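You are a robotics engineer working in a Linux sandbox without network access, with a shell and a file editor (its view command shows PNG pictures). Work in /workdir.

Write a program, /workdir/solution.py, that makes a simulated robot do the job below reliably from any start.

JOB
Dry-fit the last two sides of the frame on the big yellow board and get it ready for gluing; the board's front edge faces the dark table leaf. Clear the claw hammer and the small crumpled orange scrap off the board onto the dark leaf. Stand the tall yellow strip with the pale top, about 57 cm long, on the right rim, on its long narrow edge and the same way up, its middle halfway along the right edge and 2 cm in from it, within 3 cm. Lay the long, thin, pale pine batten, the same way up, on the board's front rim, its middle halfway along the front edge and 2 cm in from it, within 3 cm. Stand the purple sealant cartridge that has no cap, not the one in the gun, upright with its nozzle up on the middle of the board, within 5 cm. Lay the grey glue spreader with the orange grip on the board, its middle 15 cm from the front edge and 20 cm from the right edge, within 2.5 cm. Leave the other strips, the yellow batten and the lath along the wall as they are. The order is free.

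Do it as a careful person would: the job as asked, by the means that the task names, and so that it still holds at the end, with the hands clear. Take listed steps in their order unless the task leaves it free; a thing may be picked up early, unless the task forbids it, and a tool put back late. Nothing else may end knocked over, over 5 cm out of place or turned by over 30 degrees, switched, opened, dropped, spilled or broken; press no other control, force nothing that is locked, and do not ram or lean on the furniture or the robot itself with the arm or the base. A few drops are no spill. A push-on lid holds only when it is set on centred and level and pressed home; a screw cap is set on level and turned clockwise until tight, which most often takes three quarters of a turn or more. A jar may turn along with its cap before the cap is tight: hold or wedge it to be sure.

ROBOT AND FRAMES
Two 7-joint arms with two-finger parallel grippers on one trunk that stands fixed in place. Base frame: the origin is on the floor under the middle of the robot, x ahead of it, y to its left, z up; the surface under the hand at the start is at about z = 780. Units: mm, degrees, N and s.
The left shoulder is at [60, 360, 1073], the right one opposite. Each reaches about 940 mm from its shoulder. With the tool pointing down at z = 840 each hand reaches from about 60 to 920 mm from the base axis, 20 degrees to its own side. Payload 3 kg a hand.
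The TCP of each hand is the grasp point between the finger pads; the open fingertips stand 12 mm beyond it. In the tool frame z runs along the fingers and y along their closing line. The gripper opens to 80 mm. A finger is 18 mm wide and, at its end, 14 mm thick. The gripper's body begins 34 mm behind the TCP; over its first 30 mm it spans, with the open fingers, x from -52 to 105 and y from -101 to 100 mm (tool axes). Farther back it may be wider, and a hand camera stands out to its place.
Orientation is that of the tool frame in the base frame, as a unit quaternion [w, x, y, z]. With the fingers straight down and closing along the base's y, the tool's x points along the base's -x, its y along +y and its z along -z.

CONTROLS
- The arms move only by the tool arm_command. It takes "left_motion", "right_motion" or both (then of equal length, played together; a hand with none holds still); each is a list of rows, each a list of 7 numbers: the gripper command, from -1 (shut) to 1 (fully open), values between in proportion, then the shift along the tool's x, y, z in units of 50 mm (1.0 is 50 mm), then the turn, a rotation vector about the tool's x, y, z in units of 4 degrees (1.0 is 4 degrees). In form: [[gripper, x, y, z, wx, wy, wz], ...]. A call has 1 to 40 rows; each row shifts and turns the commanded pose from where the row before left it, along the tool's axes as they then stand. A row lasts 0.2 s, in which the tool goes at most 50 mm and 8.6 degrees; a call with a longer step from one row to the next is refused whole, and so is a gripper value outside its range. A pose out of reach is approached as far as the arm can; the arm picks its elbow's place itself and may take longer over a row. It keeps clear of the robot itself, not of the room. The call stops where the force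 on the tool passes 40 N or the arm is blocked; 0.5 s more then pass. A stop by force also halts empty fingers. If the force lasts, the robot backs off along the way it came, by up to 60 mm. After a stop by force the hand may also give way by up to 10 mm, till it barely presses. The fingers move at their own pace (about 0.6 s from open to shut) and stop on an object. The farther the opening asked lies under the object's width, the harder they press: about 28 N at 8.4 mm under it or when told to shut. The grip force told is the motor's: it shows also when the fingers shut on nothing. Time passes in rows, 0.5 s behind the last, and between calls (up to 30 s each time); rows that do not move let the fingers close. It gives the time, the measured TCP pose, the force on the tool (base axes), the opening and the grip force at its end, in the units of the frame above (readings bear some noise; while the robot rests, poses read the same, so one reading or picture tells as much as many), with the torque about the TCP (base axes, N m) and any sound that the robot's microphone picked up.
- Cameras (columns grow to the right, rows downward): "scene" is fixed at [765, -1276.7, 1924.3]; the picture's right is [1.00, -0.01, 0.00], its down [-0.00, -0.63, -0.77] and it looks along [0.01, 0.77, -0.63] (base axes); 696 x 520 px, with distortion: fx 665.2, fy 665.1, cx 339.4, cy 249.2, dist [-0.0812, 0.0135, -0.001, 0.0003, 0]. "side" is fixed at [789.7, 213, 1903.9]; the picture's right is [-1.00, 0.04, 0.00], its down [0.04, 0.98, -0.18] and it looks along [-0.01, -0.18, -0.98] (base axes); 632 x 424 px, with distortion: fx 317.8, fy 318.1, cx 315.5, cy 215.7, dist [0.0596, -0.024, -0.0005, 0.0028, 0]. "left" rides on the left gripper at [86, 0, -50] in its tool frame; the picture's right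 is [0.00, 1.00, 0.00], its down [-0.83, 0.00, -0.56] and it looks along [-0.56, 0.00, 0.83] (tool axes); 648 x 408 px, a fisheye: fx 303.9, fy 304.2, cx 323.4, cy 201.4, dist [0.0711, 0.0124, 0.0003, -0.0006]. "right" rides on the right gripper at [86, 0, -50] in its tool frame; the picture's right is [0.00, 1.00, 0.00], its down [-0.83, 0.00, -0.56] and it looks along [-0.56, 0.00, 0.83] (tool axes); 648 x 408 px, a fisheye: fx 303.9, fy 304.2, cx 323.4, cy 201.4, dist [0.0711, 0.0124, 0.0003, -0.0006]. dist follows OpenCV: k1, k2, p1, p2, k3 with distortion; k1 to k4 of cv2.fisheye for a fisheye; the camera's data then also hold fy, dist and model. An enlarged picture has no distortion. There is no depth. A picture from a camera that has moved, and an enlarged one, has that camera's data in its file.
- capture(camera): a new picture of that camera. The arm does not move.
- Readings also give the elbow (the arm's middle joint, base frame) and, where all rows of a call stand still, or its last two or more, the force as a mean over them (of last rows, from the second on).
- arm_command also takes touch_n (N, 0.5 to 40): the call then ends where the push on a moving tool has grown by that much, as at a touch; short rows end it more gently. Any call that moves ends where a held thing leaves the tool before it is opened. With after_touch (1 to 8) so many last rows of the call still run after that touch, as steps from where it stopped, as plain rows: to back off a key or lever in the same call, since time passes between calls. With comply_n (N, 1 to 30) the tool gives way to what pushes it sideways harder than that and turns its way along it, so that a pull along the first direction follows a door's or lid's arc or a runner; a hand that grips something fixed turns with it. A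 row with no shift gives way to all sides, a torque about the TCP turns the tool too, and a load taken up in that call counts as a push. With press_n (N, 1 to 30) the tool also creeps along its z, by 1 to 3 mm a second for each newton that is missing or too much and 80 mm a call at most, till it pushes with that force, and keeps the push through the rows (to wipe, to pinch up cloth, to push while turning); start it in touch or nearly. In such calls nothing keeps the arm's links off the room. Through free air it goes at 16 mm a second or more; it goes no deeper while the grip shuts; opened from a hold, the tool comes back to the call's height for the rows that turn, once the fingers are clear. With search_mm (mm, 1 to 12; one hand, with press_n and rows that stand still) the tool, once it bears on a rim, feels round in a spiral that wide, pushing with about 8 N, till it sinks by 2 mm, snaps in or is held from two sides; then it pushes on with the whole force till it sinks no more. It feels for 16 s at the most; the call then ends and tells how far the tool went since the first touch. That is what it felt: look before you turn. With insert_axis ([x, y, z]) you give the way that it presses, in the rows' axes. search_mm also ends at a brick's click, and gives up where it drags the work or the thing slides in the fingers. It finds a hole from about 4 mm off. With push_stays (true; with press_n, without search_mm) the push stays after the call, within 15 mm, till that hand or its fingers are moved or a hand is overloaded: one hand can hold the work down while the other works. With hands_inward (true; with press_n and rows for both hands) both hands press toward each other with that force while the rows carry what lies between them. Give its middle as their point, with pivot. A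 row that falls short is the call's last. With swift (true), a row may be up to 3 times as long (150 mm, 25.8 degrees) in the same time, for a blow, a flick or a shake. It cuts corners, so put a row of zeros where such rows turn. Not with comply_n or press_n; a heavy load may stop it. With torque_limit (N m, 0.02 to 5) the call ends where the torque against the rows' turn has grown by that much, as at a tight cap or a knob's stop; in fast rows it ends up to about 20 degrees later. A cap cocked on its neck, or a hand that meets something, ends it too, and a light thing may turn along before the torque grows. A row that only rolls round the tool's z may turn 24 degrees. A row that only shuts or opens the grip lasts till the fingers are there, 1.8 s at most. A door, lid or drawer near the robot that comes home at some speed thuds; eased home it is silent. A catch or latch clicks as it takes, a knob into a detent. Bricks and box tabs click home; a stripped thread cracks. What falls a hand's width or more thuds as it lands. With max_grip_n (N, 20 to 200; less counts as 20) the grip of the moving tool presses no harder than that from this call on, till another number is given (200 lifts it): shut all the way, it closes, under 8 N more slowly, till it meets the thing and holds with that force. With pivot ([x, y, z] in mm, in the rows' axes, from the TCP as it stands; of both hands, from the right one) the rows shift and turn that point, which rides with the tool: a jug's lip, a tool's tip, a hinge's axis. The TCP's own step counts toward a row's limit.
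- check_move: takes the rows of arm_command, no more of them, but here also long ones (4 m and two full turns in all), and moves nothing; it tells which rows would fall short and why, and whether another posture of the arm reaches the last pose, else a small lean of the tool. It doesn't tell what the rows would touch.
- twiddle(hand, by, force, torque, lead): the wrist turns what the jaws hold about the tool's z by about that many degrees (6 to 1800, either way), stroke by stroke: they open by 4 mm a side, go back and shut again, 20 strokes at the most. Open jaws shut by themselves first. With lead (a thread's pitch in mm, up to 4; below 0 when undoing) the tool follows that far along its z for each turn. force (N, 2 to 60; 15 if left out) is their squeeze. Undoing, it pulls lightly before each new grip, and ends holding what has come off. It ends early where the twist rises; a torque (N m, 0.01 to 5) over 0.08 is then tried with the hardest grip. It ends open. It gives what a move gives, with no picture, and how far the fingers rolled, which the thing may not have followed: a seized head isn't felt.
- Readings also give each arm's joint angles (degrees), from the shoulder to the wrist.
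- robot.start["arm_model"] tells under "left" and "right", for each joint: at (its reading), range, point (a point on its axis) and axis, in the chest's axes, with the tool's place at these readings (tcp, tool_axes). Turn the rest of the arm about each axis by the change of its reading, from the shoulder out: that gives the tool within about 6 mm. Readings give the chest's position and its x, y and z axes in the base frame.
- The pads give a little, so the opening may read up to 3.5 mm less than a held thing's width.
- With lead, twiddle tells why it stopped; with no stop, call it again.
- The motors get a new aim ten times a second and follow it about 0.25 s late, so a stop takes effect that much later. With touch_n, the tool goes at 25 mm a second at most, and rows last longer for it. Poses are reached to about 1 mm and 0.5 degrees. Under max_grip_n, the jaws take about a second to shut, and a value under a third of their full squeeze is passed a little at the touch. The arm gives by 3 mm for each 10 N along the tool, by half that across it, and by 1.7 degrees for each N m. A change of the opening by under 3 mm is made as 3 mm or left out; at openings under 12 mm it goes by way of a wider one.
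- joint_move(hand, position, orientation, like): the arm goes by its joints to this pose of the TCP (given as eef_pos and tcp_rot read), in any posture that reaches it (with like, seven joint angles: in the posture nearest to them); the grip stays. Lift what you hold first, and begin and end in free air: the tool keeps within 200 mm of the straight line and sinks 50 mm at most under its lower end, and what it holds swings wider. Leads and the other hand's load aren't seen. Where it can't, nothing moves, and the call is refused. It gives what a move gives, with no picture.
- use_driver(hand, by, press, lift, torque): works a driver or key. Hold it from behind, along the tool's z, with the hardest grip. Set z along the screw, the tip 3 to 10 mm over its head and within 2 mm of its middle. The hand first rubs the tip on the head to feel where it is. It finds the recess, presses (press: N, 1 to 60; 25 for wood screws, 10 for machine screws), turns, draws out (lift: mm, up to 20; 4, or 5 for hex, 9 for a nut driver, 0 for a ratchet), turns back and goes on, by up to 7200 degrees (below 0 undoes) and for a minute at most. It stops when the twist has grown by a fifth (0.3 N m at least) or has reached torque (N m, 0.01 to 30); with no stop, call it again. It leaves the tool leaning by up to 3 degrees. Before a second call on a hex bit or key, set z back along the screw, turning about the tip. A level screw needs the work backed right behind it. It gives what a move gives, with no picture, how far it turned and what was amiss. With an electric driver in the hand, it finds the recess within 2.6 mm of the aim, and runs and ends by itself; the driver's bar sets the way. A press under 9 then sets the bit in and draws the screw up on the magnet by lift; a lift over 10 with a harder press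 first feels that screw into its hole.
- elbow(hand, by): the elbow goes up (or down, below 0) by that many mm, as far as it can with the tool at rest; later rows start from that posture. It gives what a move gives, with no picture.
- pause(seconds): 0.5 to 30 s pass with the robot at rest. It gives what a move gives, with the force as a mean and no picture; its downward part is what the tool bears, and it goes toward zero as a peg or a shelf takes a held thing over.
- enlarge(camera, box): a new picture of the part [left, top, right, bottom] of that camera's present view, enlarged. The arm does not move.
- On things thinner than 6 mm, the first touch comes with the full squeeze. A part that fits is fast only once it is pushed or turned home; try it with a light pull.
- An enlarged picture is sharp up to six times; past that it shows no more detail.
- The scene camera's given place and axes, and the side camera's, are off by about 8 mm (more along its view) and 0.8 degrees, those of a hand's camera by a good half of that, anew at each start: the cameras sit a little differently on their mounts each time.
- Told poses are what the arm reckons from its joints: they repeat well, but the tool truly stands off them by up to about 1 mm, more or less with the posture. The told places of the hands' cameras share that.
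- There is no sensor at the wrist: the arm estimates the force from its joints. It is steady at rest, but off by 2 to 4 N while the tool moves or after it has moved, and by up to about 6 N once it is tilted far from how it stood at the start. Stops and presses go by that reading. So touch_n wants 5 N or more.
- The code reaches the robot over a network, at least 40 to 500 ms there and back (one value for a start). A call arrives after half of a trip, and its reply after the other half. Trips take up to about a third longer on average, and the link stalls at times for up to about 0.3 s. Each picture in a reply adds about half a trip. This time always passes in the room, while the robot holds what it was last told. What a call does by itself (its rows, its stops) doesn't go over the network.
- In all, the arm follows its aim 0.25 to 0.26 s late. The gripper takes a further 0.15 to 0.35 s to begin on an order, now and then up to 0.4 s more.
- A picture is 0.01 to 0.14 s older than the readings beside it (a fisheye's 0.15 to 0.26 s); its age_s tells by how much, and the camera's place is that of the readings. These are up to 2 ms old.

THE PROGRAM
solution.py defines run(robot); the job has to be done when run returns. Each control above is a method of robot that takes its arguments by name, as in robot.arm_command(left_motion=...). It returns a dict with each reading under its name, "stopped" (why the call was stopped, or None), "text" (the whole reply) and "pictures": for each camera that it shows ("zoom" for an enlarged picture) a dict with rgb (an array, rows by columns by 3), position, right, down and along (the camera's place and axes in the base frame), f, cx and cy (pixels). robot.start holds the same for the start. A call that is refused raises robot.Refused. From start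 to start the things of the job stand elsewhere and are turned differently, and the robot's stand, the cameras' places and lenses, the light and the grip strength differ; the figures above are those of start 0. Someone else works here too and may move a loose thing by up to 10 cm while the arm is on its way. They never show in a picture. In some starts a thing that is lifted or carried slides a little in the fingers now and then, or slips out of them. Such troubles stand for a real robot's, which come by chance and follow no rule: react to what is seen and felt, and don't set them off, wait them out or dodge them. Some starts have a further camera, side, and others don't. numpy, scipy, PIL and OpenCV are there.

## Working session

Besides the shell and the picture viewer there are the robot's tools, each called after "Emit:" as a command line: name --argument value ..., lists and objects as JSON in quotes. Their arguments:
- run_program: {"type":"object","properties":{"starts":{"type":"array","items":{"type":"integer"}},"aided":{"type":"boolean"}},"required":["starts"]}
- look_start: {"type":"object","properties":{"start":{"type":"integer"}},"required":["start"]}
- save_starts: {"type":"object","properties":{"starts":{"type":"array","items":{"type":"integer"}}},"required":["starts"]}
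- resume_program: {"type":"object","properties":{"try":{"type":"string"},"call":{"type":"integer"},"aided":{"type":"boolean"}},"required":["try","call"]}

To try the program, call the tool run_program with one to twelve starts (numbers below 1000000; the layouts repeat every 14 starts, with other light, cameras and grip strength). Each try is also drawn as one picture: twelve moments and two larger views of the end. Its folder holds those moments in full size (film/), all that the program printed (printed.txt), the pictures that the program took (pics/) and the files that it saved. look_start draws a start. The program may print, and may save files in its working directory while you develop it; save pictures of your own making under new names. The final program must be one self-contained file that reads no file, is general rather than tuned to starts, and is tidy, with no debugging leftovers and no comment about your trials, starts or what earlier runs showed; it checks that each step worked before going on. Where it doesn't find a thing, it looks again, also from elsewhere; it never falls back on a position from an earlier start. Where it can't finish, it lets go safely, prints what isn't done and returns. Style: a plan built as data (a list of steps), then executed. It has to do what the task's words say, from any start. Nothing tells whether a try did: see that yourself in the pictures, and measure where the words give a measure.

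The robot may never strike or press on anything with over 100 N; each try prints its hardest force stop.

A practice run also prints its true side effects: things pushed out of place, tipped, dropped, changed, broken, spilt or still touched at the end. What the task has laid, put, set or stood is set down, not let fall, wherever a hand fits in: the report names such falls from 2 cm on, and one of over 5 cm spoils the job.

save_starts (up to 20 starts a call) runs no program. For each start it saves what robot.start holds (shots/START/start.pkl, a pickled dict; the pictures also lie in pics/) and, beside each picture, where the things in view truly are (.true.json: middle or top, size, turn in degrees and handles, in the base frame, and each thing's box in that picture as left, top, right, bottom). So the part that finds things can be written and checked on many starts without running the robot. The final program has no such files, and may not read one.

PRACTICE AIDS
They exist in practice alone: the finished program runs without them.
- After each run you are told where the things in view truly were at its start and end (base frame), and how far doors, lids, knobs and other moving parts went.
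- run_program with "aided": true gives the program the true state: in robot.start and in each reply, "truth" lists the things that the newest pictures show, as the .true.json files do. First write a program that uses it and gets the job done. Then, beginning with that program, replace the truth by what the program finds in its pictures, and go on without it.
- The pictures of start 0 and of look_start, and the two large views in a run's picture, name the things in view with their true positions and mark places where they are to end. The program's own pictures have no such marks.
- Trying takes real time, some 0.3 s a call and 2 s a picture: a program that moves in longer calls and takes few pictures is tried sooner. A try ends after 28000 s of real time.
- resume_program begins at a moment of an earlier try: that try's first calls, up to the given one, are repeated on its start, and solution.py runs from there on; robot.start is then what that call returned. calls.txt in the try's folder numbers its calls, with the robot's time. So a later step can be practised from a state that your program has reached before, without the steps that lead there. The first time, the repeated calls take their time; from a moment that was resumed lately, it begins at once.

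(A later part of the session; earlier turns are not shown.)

View /workdir/view/a.png

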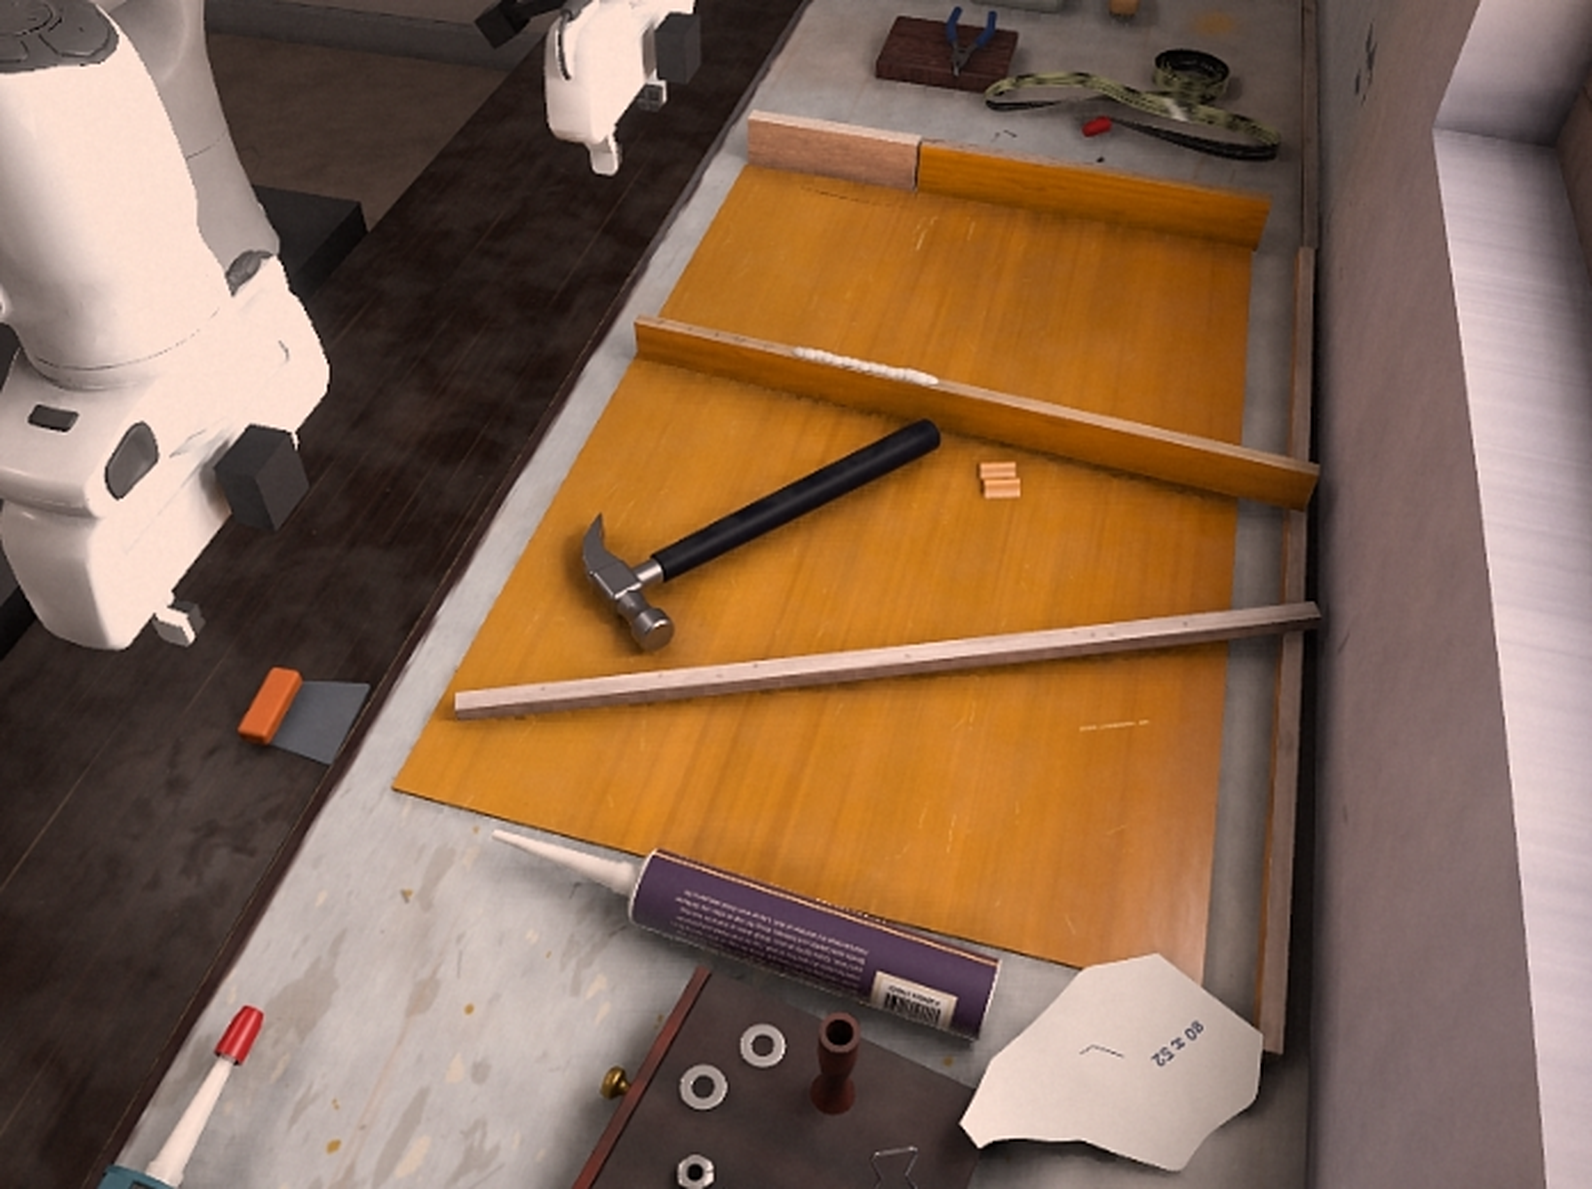

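View /workdir/view/b.png

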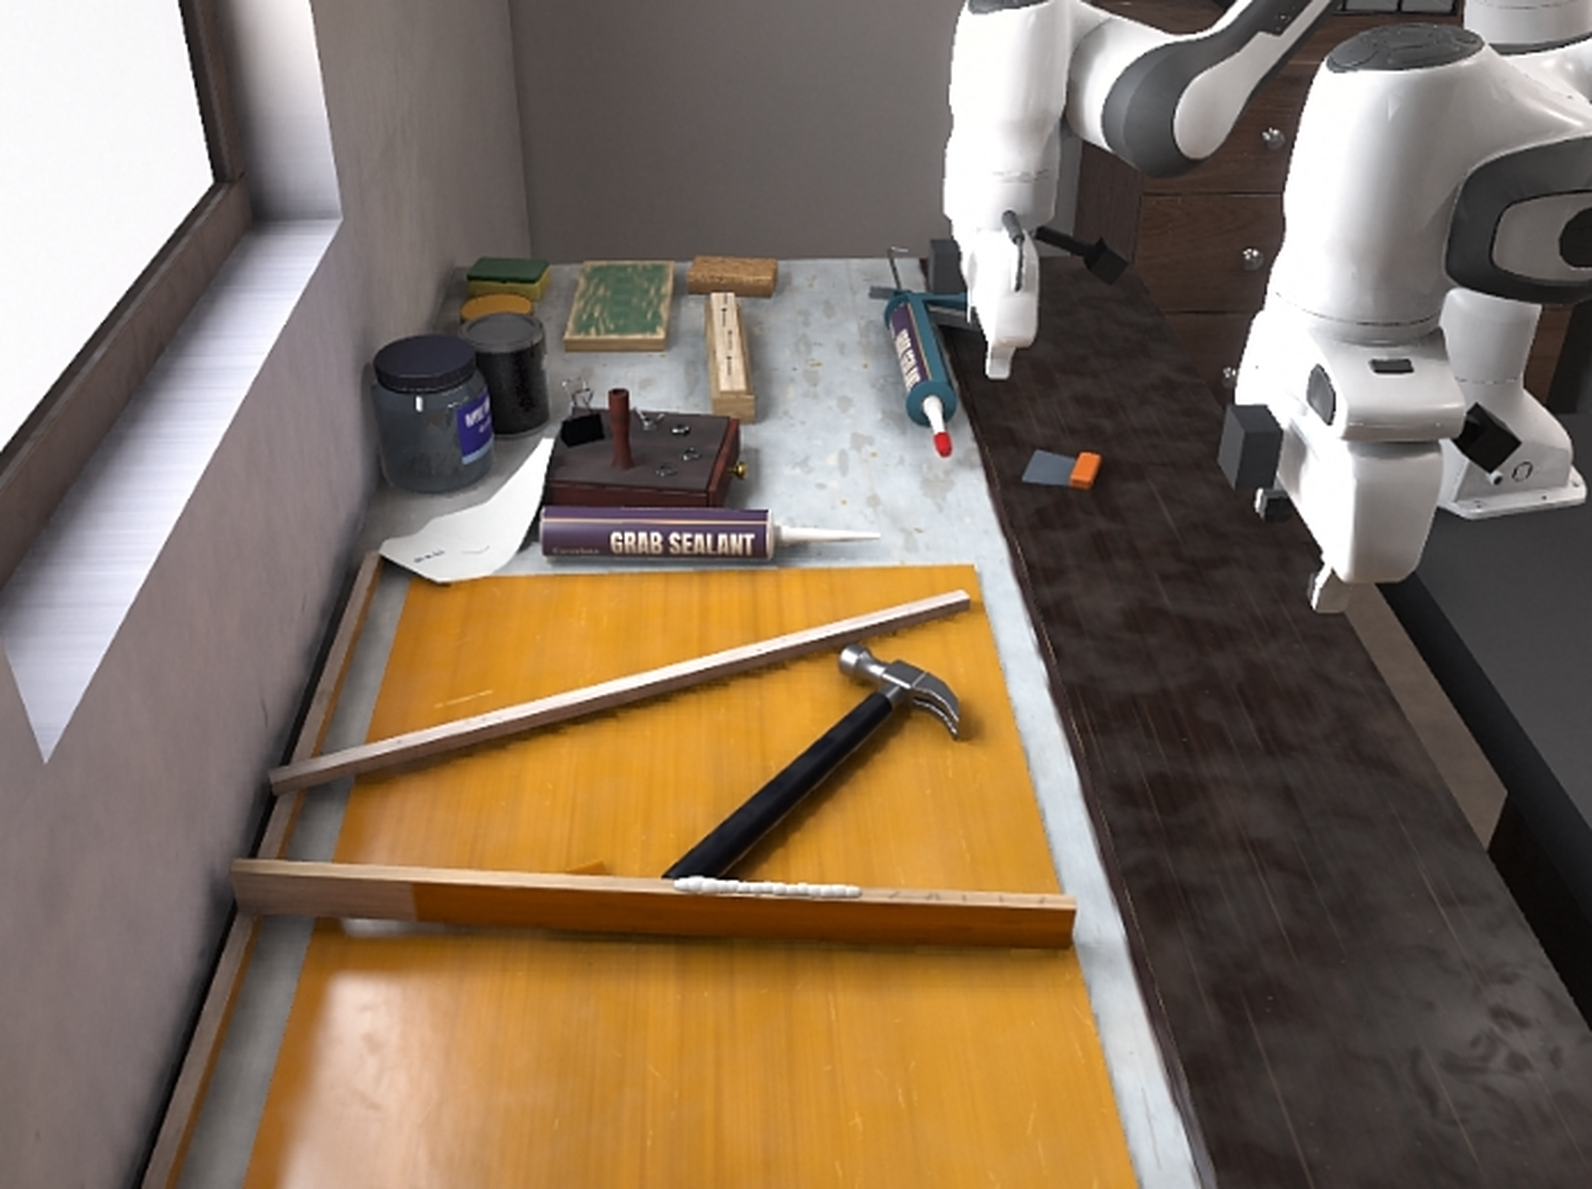

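```bash
cd /workdir; cat > dev/base.py <<'E'
import numpy as np, cv2, pickle, time
from scipy.spatial.transform import Rotation as Rot

def pose_of(r, hand):
    w, x, y, z = r[hand + "_tcp_rot"]
    return np.array(r[hand + "_eef_pos"], float), Rot.from_quat([x, y, z, w]).as_matrix()
DOWN = np.diag([-1.0, 1.0, -1.0])
def rz(a): return Rot.from_euler('z', a, degrees=True).as_matrix()
def ry(a): return Rot.from_euler('y', a, degrees=True).as_matrix()
def rx(a): return Rot.from_euler('x', a, degrees=True).as_matrix()
def rows_between(p0, R0, p1, R1, g, step=45., turn=8.):
    rv = Rot.from_matrix(R0.T @ R1).as_rotvec(degrees=True)
    n = int(max(1, np.ceil(np.linalg.norm(p1 - p0) / step), np.ceil(np.linalg.norm(rv) / turn)))
    rows = []
    for i in range(n):
        R = R0 @ Rot.from_rotvec(rv * i / n, degrees=True).as_matrix()
        rows.append([g, *(R.T @ (p1 - p0) / n / 50), *(rv / n / 4)])
    return [[float(v) for v in r] for r in rows]
class B:
    def __init__(s, robot): s.robot = robot; s.r = robot.start; s.g = {'left': 1., 'right': 1.}
    def go(s, hand, *poses, step=45., **kw):
        p, R = pose_of(s.r, hand); rows = []
        for p1, R1 in poses:
            p1 = np.array(p1, float)
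            rows += rows_between(p, R, p1, R1, s.g[hand], step); p, R = p1, R1
        for i in range(0, len(rows), 40):
            t = time.time()
            s.r = s.robot.arm_command(**{hand + '_motion': rows[i:i + 40]}, **kw)
            if s.r['stopped']: break
        q, Q = pose_of(s.r, hand)
        print(hand, 't=%.1f' % s.r['time_s'], 'real %.1f' % (time.time() - t), 'at', q, 'err', np.round(q - p, 1), 'ang %.1f' % np.degrees(Rot.from_matrix(Q.T @ R).magnitude()), s.r['stopped'], 'F', s.r[hand + '_contact_force'], 'w', s.r[hand + '_width'], 'q', s.r[hand + '_joint angles'], list(s.r.get('pictures', {})))
        return s.r
    def grip(s, hand, g, **kw):
        s.g[hand] = g
        s.r = s.robot.arm_command(**{hand + '_motion': [[g, 0, 0, 0, 0, 0, 0]]}, **kw)
        print('grip', hand, s.r[hand + '_width'], s.r[hand + '_grip_force'], s.r['stopped'], s.r[hand + '_contact_force'])
        return s.r
E
cat > dev/e1.py <<'E'
def run(robot):
    b = B(robot)
    r = b.go('left', ([560, 150, 1100], DOWN))
    print(r['text']); print({k: type(v).__name__ for k, v in r.items()})
    # right camera looks at the left hand from the side
    R = rx(60) @ rz(90) @ DOWN
    r = b.go('right', ([560, -150, 1100], rz(90) @ DOWN), ([560, -120, 1080], rx(50) @ rz(90) @ DOWN))
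    t = time.time(); c = robot.capture(camera='right'); print('cap', time.time() - t, c['text'], list(c))
    pickle.dump(c, open('c1.pkl', 'wb'))
    c = robot.enlarge(camera='right', box=[174, 40, 474, 260]); print(c['text'], {k: (v if k != 'rgb' else v.shape) for k, v in c['pictures']['zoom'].items()})
    pickle.dump(c, open('c2.pkl', 'wb'))
    b.go('right', ([400, -360, 1100], DOWN))
    c = robot.enlarge(camera='scene', box=[150, 60, 350, 260]); print(c['text'], {k: (v if k != 'rgb' else v.shape) for k, v in c['pictures']['zoom'].items()})
    pickle.dump(c, open('c3.pkl', 'wb'))
    p, R = pose_of(b.r, 'left')
    for tilt in (0, 20, 35, 45):
        for x in (860, 900, 930, 945):
            rows = rows_between(p, R, p, rz(90) @ DOWN, 1, 4000, 200) + rows_between(p, rz(90) @ DOWN, p, rz(-13+180) @ DOWN, 1, 4000, 200) + rows_between(p, rz(-13+180) @ DOWN, np.array([x, 160, 800.]), rz(-13) @ ry(-tilt) @ rz(180) @ DOWN, 1, 4000, 200)
            t = time.time(); c = robot.check_move(left_motion=rows)
            print(tilt, x, '%.1f' % (time.time() - t), c['text'], [k for k in c])
E
cat dev/base.py dev/e1.py > solution.py
```

```text
(no output)
```

Emit:
run_program --starts '[0]' --aided true

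```text
start 0: the program ran to its end; ended at 13 s after 22 calls; force stops 0; side effects: none; picture: runs/004_start0/film.png
truly, at the start (base frame, mm): claw hammer middle [733.0, 67.0, 798.0], turned -129.0 degrees; dark table leaf top [379.0, 200.0, 780.0], turned -90.0 degrees; creased film scrap middle [895.0, 160.0, 789.0], its own corners [[875.0, 173.0, 784.0], [888.0, 137.0, 784.0], [915.0, 147.0, 784.0], [902.0, 183.0, 784.0]], 82% lying open; yellow frame strip middle [849.0, 208.0, 810.0], turned 176.0 degrees; right rim strip on the yellow board top [822.0, -218.0, 784.0], turned -90.0 degrees; thin pine batten middle [859.0, -53.0, 797.0], turned -157.0 degrees; front rim on the yellow board top [583.0, 161.0, 784.0], turned -90.0 degrees; sealant cartridge middle [805.0, -273.0, 803.0], turned -94.0 degrees; yellow board top [822.0, 161.0, 784.0], turned -90.0 degrees; plastic glue spreader middle [463.0, -221.0, 787.0], turned -95.0 degrees; red nozzle cap middle [566.0, -424.0, 808.0], turned -180.0 degrees; washer middle [825.0, -385.0, 827.0], turned -90.0 degrees; washer middle [849.0, -355.0, 827.0], turned -90.0 degrees; nut middle [835.0, -430.0, 830.0], turned -70.0 degrees; yellow board middle [822.0, 161.0, 782.0], turned -90.0 degrees; short chipboard strip middle [653.0, 573.0, 808.0], turned 180.0 degrees
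truly, at the end (base frame, mm): claw hammer middle [733.0, 67.0, 798.0], turned -129.0 degrees; dark table leaf top [379.0, 200.0, 780.0], turned -90.0 degrees; creased film scrap middle [895.0, 160.0, 789.0], its own corners [[875.0, 173.0, 784.0], [888.0, 137.0, 784.0], [915.0, 147.0, 784.0], [902.0, 183.0, 784.0]], 82% lying open; yellow frame strip middle [849.0, 208.0, 810.0], turned 176.0 degrees; right rim strip on the yellow board top [822.0, -218.0, 784.0], turned -90.0 degrees; thin pine batten middle [859.0, -53.0, 797.0], turned -157.0 degrees; front rim on the yellow board top [583.0, 161.0, 784.0], turned -90.0 degrees; sealant cartridge middle [805.0, -273.0, 803.0], turned -94.0 degrees; yellow board top [822.0, 161.0, 784.0], turned -90.0 degrees; plastic glue spreader middle [463.0, -221.0, 787.0], turned -95.0 degrees; red nozzle cap middle [566.0, -424.0, 808.0], turned -180.0 degrees; yellow board middle [822.0, 161.0, 782.0], turned -90.0 degrees; loaded sealant cartridge middle [567.0, -575.0, 808.0], turned -180.0 degrees
truly, parts that move: desk stand drawer slides from 0 (shut) to 100 (open) mm: 0 at the start, 0 to 0 on the way, 0 at the end
its end (1 is at the shoulder); short by 1.0 mm and 22.0 degrees; no clear posture reaches the last pose from here) ['stopped', 'text', 'left hand would fall short', 'truth', 'pictures']
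20 945 0.4 left hand would fall short: row 2, 3 (row 2: joint 2, 7 at its end (1 is at the shoulder); short by 1.0 mm and 22.0 degrees; no clear posture reaches the last pose from here) ['stopped', 'text', 'left hand would fall short', 'truth', 'pictures']
35 860 0.5 left hand would fall short: row 2, 3 (row 2: joint 2, 7 at its end (1 is at the shoulder); short by 1.0 mm and 22.0 degrees; another posture of the arm reaches the last pose) ['stopped', 'text', 'left hand would fall short', 'truth', 'pictures']
35 900 0.4 left hand would fall short: row 2, 3 (row 2: joint 2, 7 at its end (1 is at the shoulder); short by 1.0 mm and 22.0 degrees; another posture of the arm reaches the last pose) ['stopped', 'text', 'left hand would fall short', 'truth', 'pictures']
35 930 0.4 left hand would fall short: row 2, 3 (row 2: joint 2, 7 at its end (1 is at the shoulder); short by 1.0 mm and 22.0 degrees; another posture of the arm reaches the last pose) ['stopped', 'text', 'left hand would fall short', 'truth', 'pictures']
35 945 0.4 left hand would fall short: row 2, 3 (row 2: joint 2, 7 at its end (1 is at the shoulder); short by 1.0 mm and 22.0 degrees; no clear posture reaches the last pose from here) ['stopped', 'text', 'left hand would fall short', 'truth', 'pictures']
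45 860 0.4 left hand would fall short: row 2, 3 (row 2: joint 2, 7 at its end (1 is at the shoulder); short by 1.0 mm and 22.0 degrees; another posture of the arm reaches the last pose) ['stopped', 'text', 'left hand would fall short', 'truth', 'pictures']
45 900 0.4 left hand would fall short: row 2, 3 (row 2: joint 2, 7 at its end (1 is at the shoulder); short by 1.0 mm and 22.0 degrees; another posture of the arm reaches the last pose) ['stopped', 'text', 'left hand would fall short', 'truth', 'pictures']
45 930 0.5 left hand would fall short: row 2, 3 (row 2: joint 2, 7 at its end (1 is at the shoulder); short by 1.0 mm and 22.0 degrees; another posture of the arm reaches the last pose) ['stopped', 'text', 'left hand would fall short', 'truth', 'pictures']
45 945 0.4 left hand would fall short: row 2, 3 (row 2: joint 2, 7 at its end (1 is at the shoulder); short by 1.0 mm and 22.0 degrees; no clear posture reaches the last pose from here) ['stopped', 'text', 'left hand would fall short', 'truth', 'pictures']
```

```bash
cd /workdir; ls -R runs/004_start0 | head -60; head -c 3500 runs/004_start0/printed.txt; head -8 runs/004_start0/calls.txt | cut -c1-300
```

```text
runs/004_start0:
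c1.pkl
c2.pkl
c3.pkl
calls.txt
film
film.png
pics
printed.txt
solution.py

runs/004_start0/film:
00_0s.png
01_0s.png
02_6s.png
03_6s.png
04_6s.png
05_6s.png
06_11s.png
07_11s.png
08_11s.png
09_11s.png
10_13s.png
11_13s.png

runs/004_start0/pics:
000_left.json
000_left.png
000_right.json
000_right.png
000_scene.json
000_scene.png
000_side.json
000_side.png
004_right.json
004_right.png
005_zoom.json
005_zoom.png
007_zoom.json
007_zoom.png
left t=1.5 real 1.6 at [ 559.9  149.8 1099.3] err [-0.1 -0.2 -0.7] ang 0.2 None F [-1.2, 0.9, -0.8] w 79.9 q [10.8, -2.1, 12.0, 116.8, 0.3, 65.4, 22.7] []
time_s: 1.5
left_eef_pos: [559.9, 149.8, 1099.3]
left_tcp_rot: [0.0, 0.0, 1.0, 0.002]
left_contact_force: [-1.2, 0.9, -0.8]
left_ft_torque: [0.1, -0.34, -0.02]
left_width: 79.9
left_grip_force: 0.0
left_joint angles: [10.8, -2.1, 12.0, 116.8, 0.3, 65.4, 22.7]
left_elbow: [124.8, 329.9, 1391.8]
right_eef_pos: [649.6, -244.7, 1104.8]
right_tcp_rot: [0.0, 0.0, 1.0, 0.0]
right_contact_force: [0.4, -0.5, 0.6]
right_ft_torque: [-0.07, -0.01, 0.08]
right_width: 79.9
right_grip_force: 0.1
right_joint angles: [6.4, 7.9, 4.9, 103.4, -0.7, 68.7, 11.5]
right_elbow: [183.2, -338.9, 1374.9]
left joints allow a turn about the tool's z of: [230.0, -90.0]
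chest position: [-0.1, 0.2, 1072.9]
chest axes: [[1.0, 0.0, 0.0], [0.0, 1.0, -0.0002], [0.0, 0.0002, 1.0]]
{'stopped': 'NoneType', 'text': 'str', 'time_s': 'float', 'left_eef_pos': 'list', 'left_tcp_rot': 'list', 'left_contact_force': 'list', 'left_ft_torque': 'list', 'left_width': 'float', 'left_grip_force': 'float', 'left_joint angles': 'list', 'left_elbow': 'list', 'right_eef_pos': 'list', 'right_tcp_rot': 'list', 'right_contact_force': 'list', 'right_ft_torque': 'list', 'right_width': 'float', 'right_grip_force': 'float', 'right_joint angles': 'list', 'right_elbow': 'list', "left joints allow a turn about the tool's z of": 'list', 'chest position': 'list', 'chest axes': 'list', 'truth': 'list', 'pictures': 'dict'}
right t=6.0 real 2.5 at [ 560.2 -120.5 1079.9] err [ 0.2 -0.5 -0.1] ang 0.1 None F [3.5, -1.7, -0.7] w 79.9 q [9.4, -2.3, 4.2, 127.5, 60.5, 59.0, -111.7] []
cap 2.9748117923736572 taken ['stopped', 'text', 'taken', 'truth', 'pictures']
1.86 times; it has an f, cx and cy of its own {'position': array([ 560. , -215.1, 1045.8]), 'right': array([-1.0e+00, -8.0e-04,  3.4e-03]), 'down': array([0.0033, 0.1036, 0.9946]), 'along': array([-0.0012,  0.9946, -0.1036]), 'f': 566.6, 'cx': 322.3, 'cy': 439.1, 'age_s': 0.216, 'rgb': (648, 648, 3)}
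right t=9.8 real 1.8 at [ 399.1 -360.5 1099.3] err [-0.9 -0.5 -0.7] ang 0.4 None F [0.8, -0.2, 0.4] w 79.9 q [-22.2, -41.8, 19.0, 150.5, 13.5, 70.1, -12.0] []
2.55 times; it has an f, cx and cy of its own {'position': array([  765. , -1276.7,  1924.3]), 'right': array([ 1.    , -0.0077,  0.    ]), 'down': array([-0.0049, -0.6338, -0.7735]), 'along': array([ 0.006 ,  0.7734, -0.6338]), 'f': 1699.1, 'cx': 579.3, 'cy': 489.2, 'age_s': 0.041, 'rgb': (517, 696, 3)}
0 860 0.6 left hand would fall short: row 2, 3 (row 2: joint 2, 7 at its end (1 is at the shoulder); short by 1.0 mm and 22.0 degrees; no clear posture reaches the last pose from here; it does with the tool turned by [-7.0, -29.0, 0.0] degrees about the base axes) ['stopped', 'text', 'left hand would fall short', 'truth', 'pictures']
0 900 0.5 left hand would fall short: row 2, 3 (row 2: joint 2, 7 at its end (1 is at the shoulder); short by 1.0 mm and 22.0 degrees; no clear posture reaches the last pose from here) ['stopped', 'text', 'left hand would fall short', 'truth', 'pictures']
0 930 0.6 left hand would fall short: row 2, 3 (row 2: joint 2, 7 at its end (1 is at the shoulder); short by 1.0 mm and 22.0 degrees; no clear posture reaches the last pose from here) ['stopped', 'text', 'left hand would fall short', 'truth', 'pictures']
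0 945 0.5 left hand would fall short: row 2, 3 (row 2: joint 2, 7 at its end (1 is at the shoulder); short by 1.0 mm an1 1.5 s arm_command
2 6.0 s arm_command
3 6.1 s capture
4 6.4 s enlarge
5 9.8 s arm_command
6 10.1 s enlarge
7 10.3 s check_move
8 10.5 s check_move
```

View /workdir/runs/004_start0/pics/005_zoom.png

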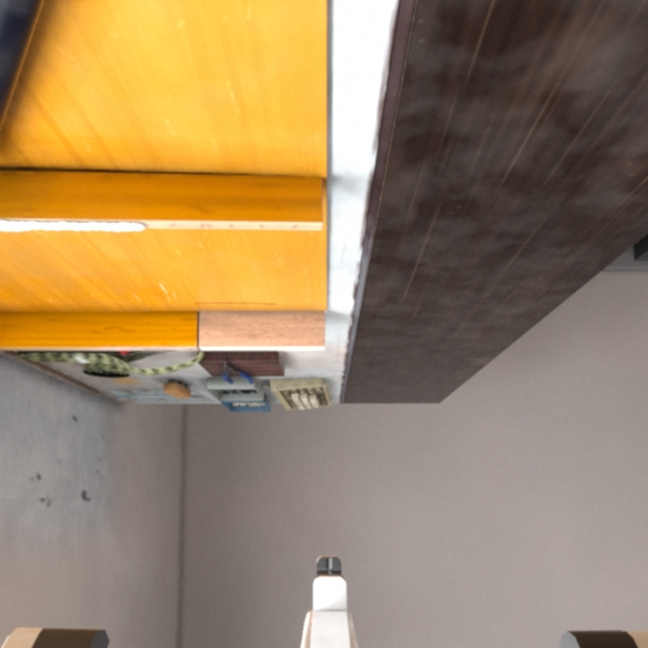

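View /workdir/runs/004_start0/pics/007_zoom.png

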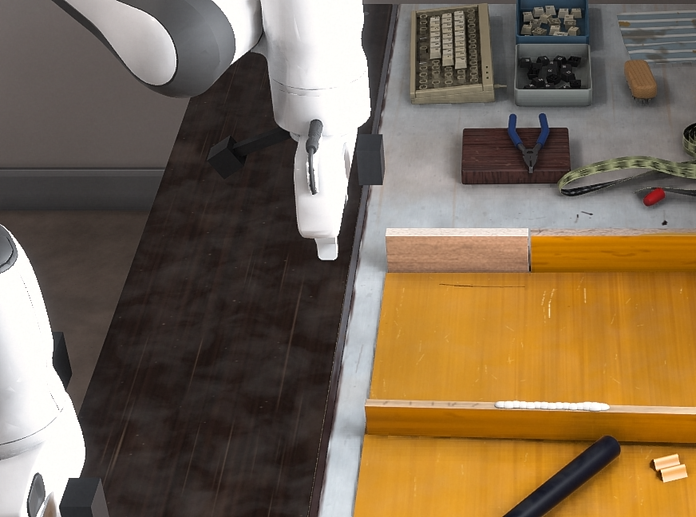

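```bash
cd /workdir; cat > dev/e2.py <<'E'
def run(robot):
    b = B(robot)
    r = b.go('left', ([560, 150, 1000], DOWN))
    r = b.go('right', ([560, -150, 1100], rz(90) @ DOWN), ([560, -90, 1080], rx(50) @ rz(90) @ DOWN))
    c = robot.enlarge(camera='right', box=[214, 70, 434, 290])
    pickle.dump((c, b.r), open('c1.pkl', 'wb'))
    r = b.go('left', ([560, 150, 1000], rz(-90) @ DOWN))
    c = robot.enlarge(camera='right', box=[184, 50, 464, 330])
    pickle.dump((c, b.r), open('c2.pkl', 'wb'))
    b.go('right', ([560, -300, 1100], DOWN))
    b.go('left', ([600, 160, 1000], rz(-180) @ DOWN), ([830, 160, 920], rz(-13) @ ry(-30) @ rz(-167) @ DOWN))
    c = robot.capture(camera='left')
    c = robot.enlarge(camera='left', box=[244, 100, 404, 300])
    p, R = pose_of(b.r, 'left')
    for tilt in (25, 30, 35, 40, 45):
        for x in (915, 925, 930, 935, 940, 945):
            rows = rows_between(p, R, np.array([x, 160, 797.]), rz(-13) @ ry(-tilt) @ rz(180) @ DOWN, 1, 4000, 200)
            t = time.time(); c = robot.check_move(left_motion=rows)
            print(tilt, x, c['text'][:200])
    b.go('left', ([560, 300, 1100], rz(-180) @ DOWN))
    b.go('right', ([600, -250, 1000], rz(-90) @ DOWN), ([700, -250, 1000], rz(-180) @ DOWN), ([860, -240, 980], ry(-35) @ rz(-180) @ DOWN))
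    c = robot.capture(camera='right')
E
cat dev/base.py dev/e2.py > solution.py
```

```text
(no output)
```

Emit:
run_program --starts '[0]'

```text
start 0: the program ran to its end; ended at 32 s after 42 calls; force stops 0; side effects: none; picture: runs/005_start0/film.png
truly, at the start (base frame, mm): claw hammer middle [733.0, 67.0, 798.0], turned -129.0 degrees; dark table leaf top [379.0, 200.0, 780.0], turned -90.0 degrees; creased film scrap middle [895.0, 160.0, 789.0], its own corners [[875.0, 173.0, 784.0], [888.0, 137.0, 784.0], [915.0, 147.0, 784.0], [902.0, 183.0, 784.0]], 82% lying open; yellow frame strip middle [849.0, 208.0, 810.0], turned 176.0 degrees; right rim strip on the yellow board top [822.0, -218.0, 784.0], turned -90.0 degrees; thin pine batten middle [859.0, -53.0, 797.0], turned -157.0 degrees; front rim on the yellow board top [583.0, 161.0, 784.0], turned -90.0 degrees; sealant cartridge middle [805.0, -273.0, 803.0], turned -94.0 degrees; yellow board top [822.0, 161.0, 784.0], turned -90.0 degrees; plastic glue spreader middle [463.0, -221.0, 787.0], turned -95.0 degrees; red nozzle cap middle [566.0, -424.0, 808.0], turned -180.0 degrees; washer middle [825.0, -385.0, 827.0], turned -90.0 degrees; washer middle [849.0, -355.0, 827.0], turned -90.0 degrees; nut middle [835.0, -430.0, 830.0], turned -70.0 degrees; yellow board middle [822.0, 161.0, 782.0], turned -90.0 degrees; short chipboard strip middle [653.0, 573.0, 808.0], turned 180.0 degrees
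truly, at the end (base frame, mm): claw hammer middle [733.0, 67.0, 798.0], turned -129.0 degrees; dark table leaf top [379.0, 200.0, 780.0], turned -90.0 degrees; creased film scrap middle [895.0, 160.0, 789.0], its own corners [[875.0, 173.0, 784.0], [888.0, 137.0, 784.0], [915.0, 147.0, 784.0], [902.0, 183.0, 784.0]], 82% lying open; yellow frame strip middle [849.0, 208.0, 810.0], turned 176.0 degrees; right rim strip on the yellow board top [822.0, -218.0, 784.0], turned -90.0 degrees; thin pine batten middle [859.0, -53.0, 797.0], turned -157.0 degrees; front rim on the yellow board top [583.0, 161.0, 784.0], turned -90.0 degrees; sealant cartridge middle [805.0, -273.0, 803.0], turned -94.0 degrees; yellow board top [822.0, 161.0, 784.0], turned -90.0 degrees; plastic glue spreader middle [463.0, -221.0, 787.0], turned -95.0 degrees; washer middle [825.0, -385.0, 827.0], turned -90.0 degrees; washer middle [849.0, -355.0, 827.0], turned -90.0 degrees; red nozzle cap middle [566.0, -424.0, 808.0], turned -180.0 degrees; nut middle [835.0, -430.0, 830.0], turned -70.0 degrees; desk stand drawer middle [850.0, -402.0, 798.0], slid to 0.0 (shut 0.0, open 100.0); wing nut middle [868.0, -446.0, 836.0], turned -30.0 degrees
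truly, parts that move: desk stand drawer slides from 0 (shut) to 100 (open) mm: 0 at the start, 0 to 0 on the way, 0 at the end
s stretched; short by 37.0 mm and 3.0 degrees; no clear posture reaches the last pose from here)
30 915 every row is in reach
30 925 left hand would fall short: row 1 (row 1: the arm is stretched; short by 3.0 mm and 0.0 degrees; no clear posture reaches the last pose from here)
30 930 left hand would fall short: row 1 (row 1: the arm is stretched; short by 9.0 mm and 1.0 degrees; no clear posture reaches the last pose from here)
30 935 left hand would fall short: row 1 (row 1: the arm is stretched; short by 16.0 mm and 1.0 degrees; no clear posture reaches the last pose from here)
30 940 left hand would fall short: row 1 (row 1: the arm is stretched; short by 22.0 mm and 2.0 degrees; no clear posture reaches the last pose from here)
30 945 left hand would fall short: row 1 (row 1: the arm is stretched; short by 27.0 mm and 2.0 degrees; no clear posture reaches the last pose from here)
35 915 every row is in reach
35 925 every row is in reach
35 930 every row is in reach
35 935 left hand would fall short: row 1 (row 1: the arm is stretched; short by 6.0 mm and 0.0 degrees; no clear posture reaches the last pose from here)
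35 940 left hand would fall short: row 1 (row 1: the arm is stretched; short by 12.0 mm and 1.0 degrees; no clear posture reaches the last pose from here)
35 945 left hand would fall short: row 1 (row 1: the arm is stretched; short by 18.0 mm and 1.0 degrees; no clear posture reaches the last pose from here)
40 915 every row is in reach
40 925 every row is in reach
40 930 every row is in reach
40 935 every row is in reach
40 940 left hand would fall short: row 1 (row 1: the arm is stretched; short by 5.0 mm and 1.0 degrees; no clear posture reaches the last pose from here)
40 945 left hand would fall short: row 1 (row 1: the arm is stretched; short by 11.0 mm and 1.0 degrees; no clear posture reaches the last pose from here)
45 915 every row is in reach
45 925 every row is in reach
45 930 every row is in reach
45 935 every row is in reach
45 940 every row is in reach
45 945 left hand would fall short: row 1 (row 1: the arm is stretched; short by 6.0 mm and 1.0 degrees; no clear posture reaches the last pose from here)
left t=25.4 real 1.6 at [ 559.2  300.4 1099.7] err [-0.8  0.4 -0.3] ang 0.7 None F [-0.9, 0.2, 0.8] w 79.9 q [-10.2, -9.7, 16.2, 125.0, 3.1, 63.7, -175.8] []
right t=31.8 real 3.1 at [ 666.2 -249.7  999.9] err [-193.8   -9.7   19.9] ang 46.0 None F [0.3, 0.3, -0.9] w 79.9 q [70.7, 93.4, -108.8, 102.5, 89.5, 109.3, 118.5] []
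```

```bash
cd /workdir; grep -v "^[0-9][0-9] " runs/005_start0/printed.txt | cut -c1-250; ls runs/005_start0/pics/*.png; python3 - <<'E'
import pickle, numpy as np, cv2, sys
sys.path.insert(0,'dev')
from base import *
out=[]
for n,ax in (('c1',0),('c2',1)):
    c,r=pickle.load(open(f'runs/005_start0/{n}.pkl','rb'))
    P=c['pictures']['zoom']; im=cv2.resize(P['rgb'],None,fx=1.5,fy=1.5,interpolation=cv2.INTER_CUBIC).copy()
    p,R=pose_of(r,'left')
    def pr(X):
        d=X-P['position']; z=d@P['along']; return (int((P['cx']+P['f']*(d@P['right'])/z+.5)*1.5-.5),int((P['cy']+P['f']*(d@P['down'])/z+.5)*1.5-.5))
    for a in range(-120,121,20):
        for z in range(-160,21,20):
            v=np.zeros(3); v[ax]=a; v[2]=z
            cv2.circle(im,pr(p+R@v),2,(255,0,0) if (a==0 or z==0) else (0,200,0),-1)
            if z==20: cv2.putText(im,str(a),pr(p+R@v),0,.4,(255,0,0),1)
            if a==-120: cv2.putText(im,str(z),pr(p+R@v),0,.4,(255,0,0),1)
    out.append(im[::-1,::-1][::-1,::-1])
cv2.imwrite('view/a.png',np.hstack(out)[:,:,::-1])
E
```

```text
left t=1.5 real 0.7 at [559.8 149.4 999.3] err [-0.2 -0.6 -0.7] ang 0.2 None F [-1.4, 0.5, -0.6] w 79.9 q [11.3, 4.0, 11.7, 124.9, -1.2, 51.3, 23.8] []
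right t=6.0 real 2.0 at [ 560.1  -90.  1079.9] err [ 0.1  0.  -0.1] ang 0.3 None F [3.8, -2.7, -0.1] w 79.9 q [10.6, -1.0, 6.7, 126.3, 62.1, 56.5, -110.4] []
left t=9.3 real 1.4 at [ 559.9  149.2 1000. ] err [-0.1 -0.8  0. ] ang 0.1 None F [-0.8, -0.4, 0.9] w 79.9 q [8.4, 4.0, 14.6, 124.8, -1.4, 51.5, -66.3] []
right t=12.8 real 1.5 at [ 560.  -300.  1101.3] err [0.  0.  1.3] ang 0.6 None F [-0.8, 2.1, 0.8] w 79.9 q [-8.0, -9.1, 14.3, 124.1, 1.9, 64.7, 5.7] []
left t=17.3 real 2.3 at [829.7 159.4 919.9] err [-0.3 -0.6 -0.1] ang 0.1 None F [-0.6, -0.9, 0.5] w 79.9 q [5.5, 43.2, 10.2, 88.7, -18.5, 19.3, -153.1] []
left t=25.4 real 1.6 at [ 559.2  300.4 1099.7] err [-0.8  0.4 -0.3] ang 0.7 None F [-0.9, 0.2, 0.8] w 79.9 q [-10.2, -9.7, 16.2, 125.0, 3.1, 63.7, -175.8] []
right t=31.8 real 3.1 at [ 666.2 -249.7  999.9] err [-193.8   -9.7   19.9] ang 46.0 None F [0.3, 0.3, -0.9] w 79.9 q [70.7, 93.4, -108.8, 102.5, 89.5, 109.3, 118.5] []
runs/005_start0/pics/000_left.png
runs/005_start0/pics/000_right.png
runs/005_start0/pics/000_scene.png
runs/005_start0/pics/000_side.png
runs/005_start0/pics/004_zoom.png
runs/005_start0/pics/006_zoom.png
runs/005_start0/pics/010_left.png
runs/005_start0/pics/011_zoom.png
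runs/005_start0/pics/047_right.png
```

View /workdir/view/a.png

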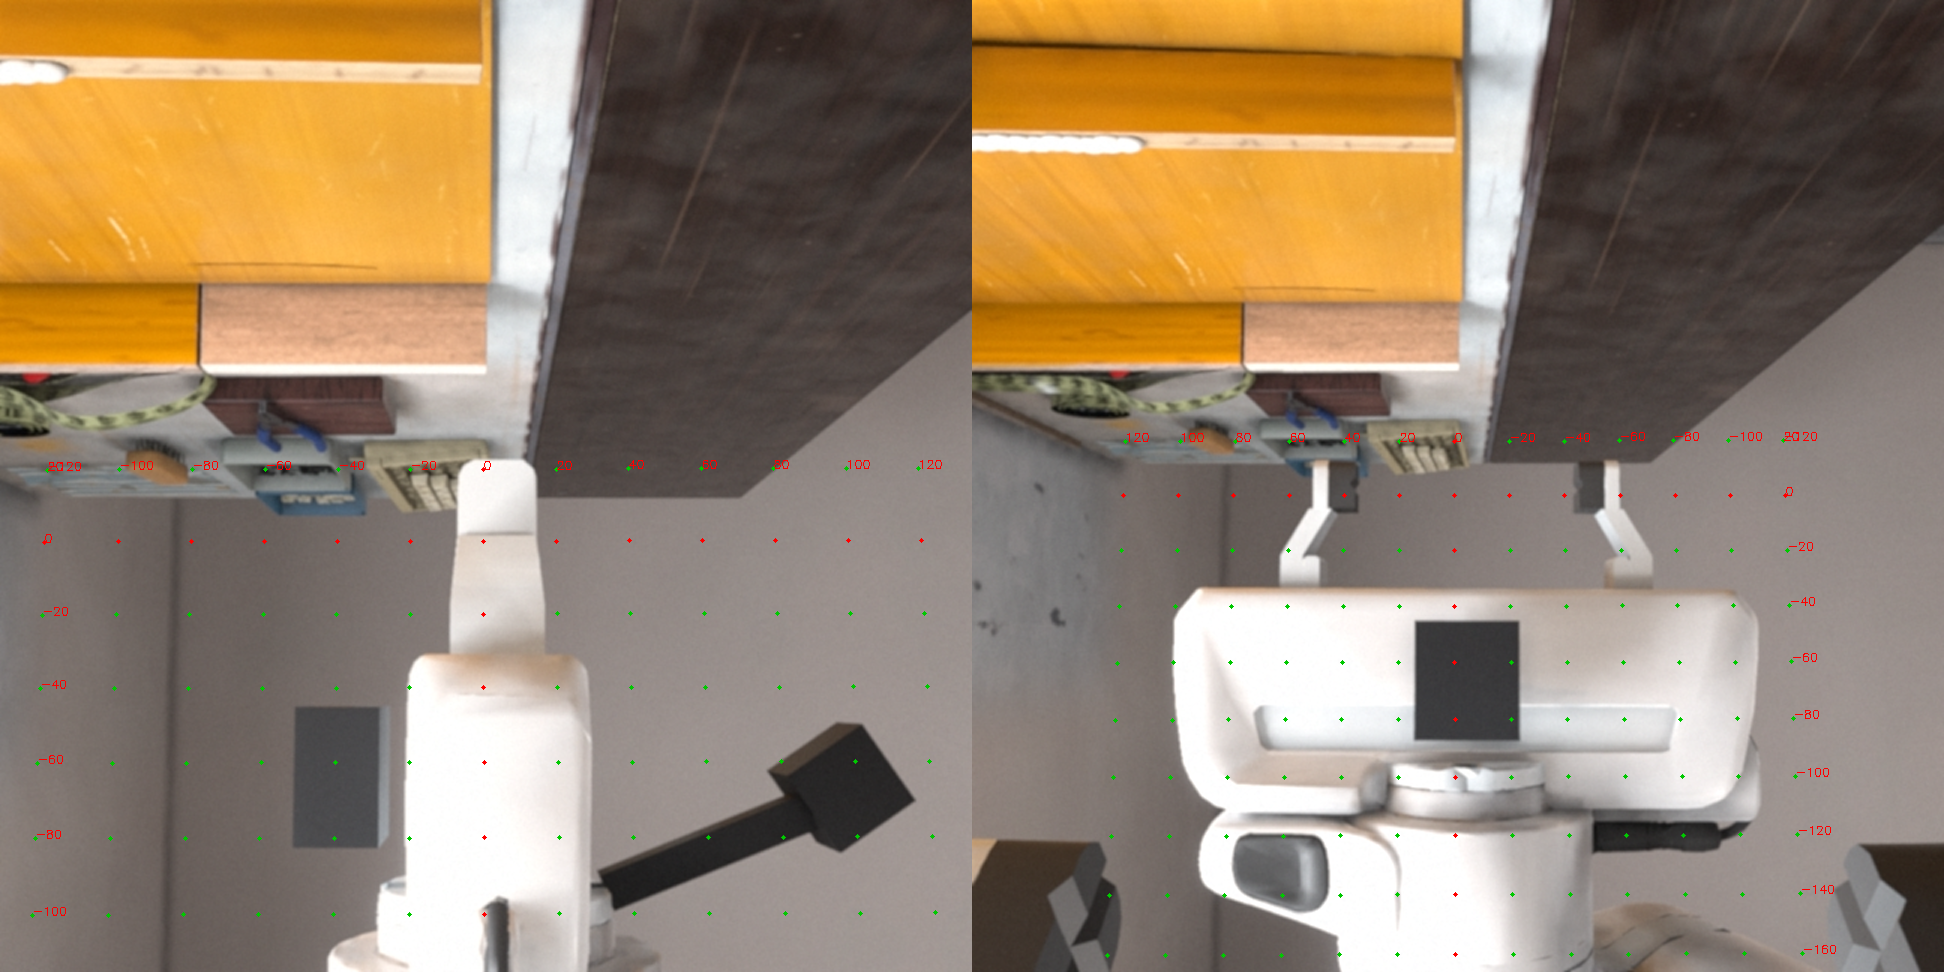

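```bash
cd /workdir; python3 - <<'E'
import cv2, numpy as np
a=cv2.imread('runs/005_start0/pics/010_left.png'); b=cv2.imread('runs/005_start0/pics/011_zoom.png')
print(a.shape,b.shape)
a=cv2.resize(a,(int(648*b.shape[0]/408),b.shape[0]))
cv2.imwrite('view/a.png',np.hstack([a,b]))
E
```

```text
(408, 648, 3) (648, 648, 3)
```

View /workdir/view/a.png

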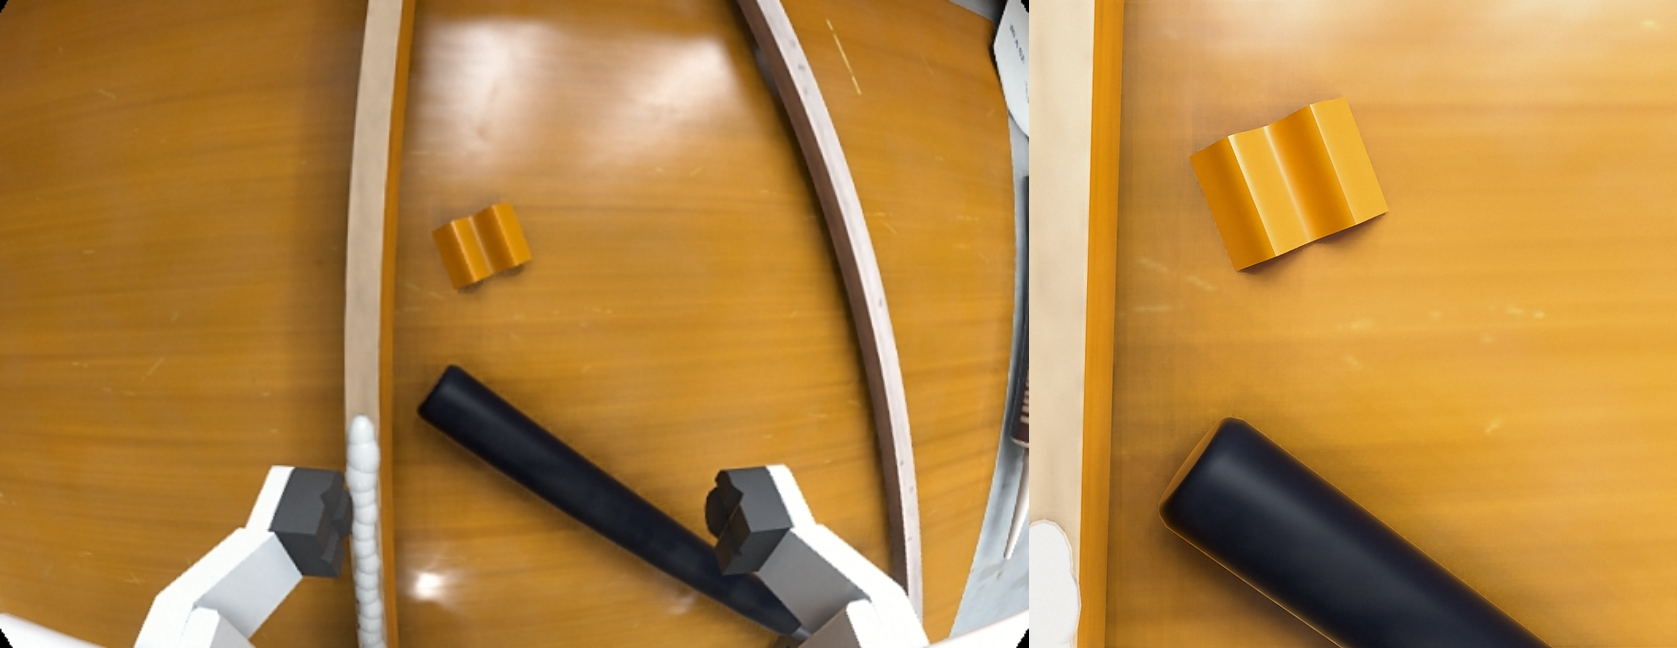

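```bash
cd /workdir; cat > dev/cam.py <<'E'
import numpy as np, cv2, json
def project(P, X):
    d = X - P['position']
    u, v, w = d @ P['right'], d @ P['down'], d @ P['along']
    k = P.get('dist', np.zeros(5))
    if P.get('model') == 'fisheye':
        r = np.hypot(u, v) + 1e-9; t = np.arctan2(r, w); t2 = t * t
        s = t * (1 + t2 * (k[0] + t2 * (k[1] + t2 * (k[2] + t2 * k[3])))) / r
        a, b = u * s, v * s; ok = t < 1.15
    else:
        ok = w > 1; w = np.maximum(w, 1); a, b = u / w, v / w; r2 = a * a + b * b; ok &= r2 < 1.8
        s = 1 + r2 * (k[0] + r2 * (k[1] + r2 * k[4]))
        a, b = a * s + 2 * k[2] * a * b + k[3] * (r2 + 2 * a * a), b * s + k[2] * (r2 + 2 * b * b) + 2 * k[3] * a * b
    return np.where(ok, P['cx'] + P['f'] * a, -99), np.where(ok, P['cy'] + P.get('fy', P['f']) * b, -99)
def top(P, x0, x1, y0, y1, z, res=1.):
    xs = np.arange(x1, x0, -res); ys = np.arange(y1, y0, -res)
    X = np.stack([*np.meshgrid(xs, ys, indexing='ij'), np.full((len(xs), len(ys)), z)], -1)
    u, v = project(P, X)
    return cv2.remap(P['rgb'], u.astype(np.float32), v.astype(np.float32), cv2.INTER_CUBIC)
def grid(im, x0, x1, y0, y1, res, ox=0, oy=0, step=50):
    im = im.copy()
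    for x in np.arange(np.ceil((x0 - ox) / step) * step, x1 - ox, step):
        r = int((x1 - x - ox) / res); cv2.putText(im, str(int(x)), (0, r), 0, .4, (255, 0, 0), 1)
        for y in np.arange(np.ceil((y0 - oy) / step) * step, y1 - oy, step):
            c = int((y1 - y - oy) / res); cv2.circle(im, (c, r), 1, (0, 255, 0), -1); cv2.putText(im, str(int(y)), (c, 12), 0, .4, (255, 0, 0), 1)
    return im
def load(f):
    P = {k: (np.array(v) if isinstance(v, list) else v) for k, v in json.load(open(f[:-4] + '.json')).items()}
    P['rgb'] = cv2.imread(f)[:, :, ::-1].copy(); return P
def save(f, im): cv2.imwrite(f, np.ascontiguousarray(im[:, :, ::-1]))
E
cat > dev/e3.py <<'E'
def run(robot):
    b = B(robot)
    b.go('left', ([450, 500, 1100], DOWN))
    b.go('right', ([650, -250, 1050], rz(90) @ DOWN), ([700, -250, 1050], rz(180) @ DOWN), ([870, -280, 1000], ry(-30) @ rz(180) @ DOWN))
    c = robot.capture(camera='right')
    b.go('right', ([880, -200, 900], ry(-30) @ rz(180) @ DOWN))
    c = robot.capture(camera='right')
    b.go('right', ([780, -200, 1180], ry(-30) @ rz(180) @ DOWN))
    c = robot.capture(camera='right')
    b.go('right', ([500, -221, 900], rz(90) @ DOWN), ([463, -230, 830], rz(90) @ DOWN))
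    c = robot.capture(camera='right')
    print(c['truth'])
    r = b.go('right', ([463, -230, 930], rz(90) @ DOWN))
    print([t['name'] for t in r['truth']])
E
cat dev/base.py dev/e3.py > solution.py
```

```text
(no output)
```

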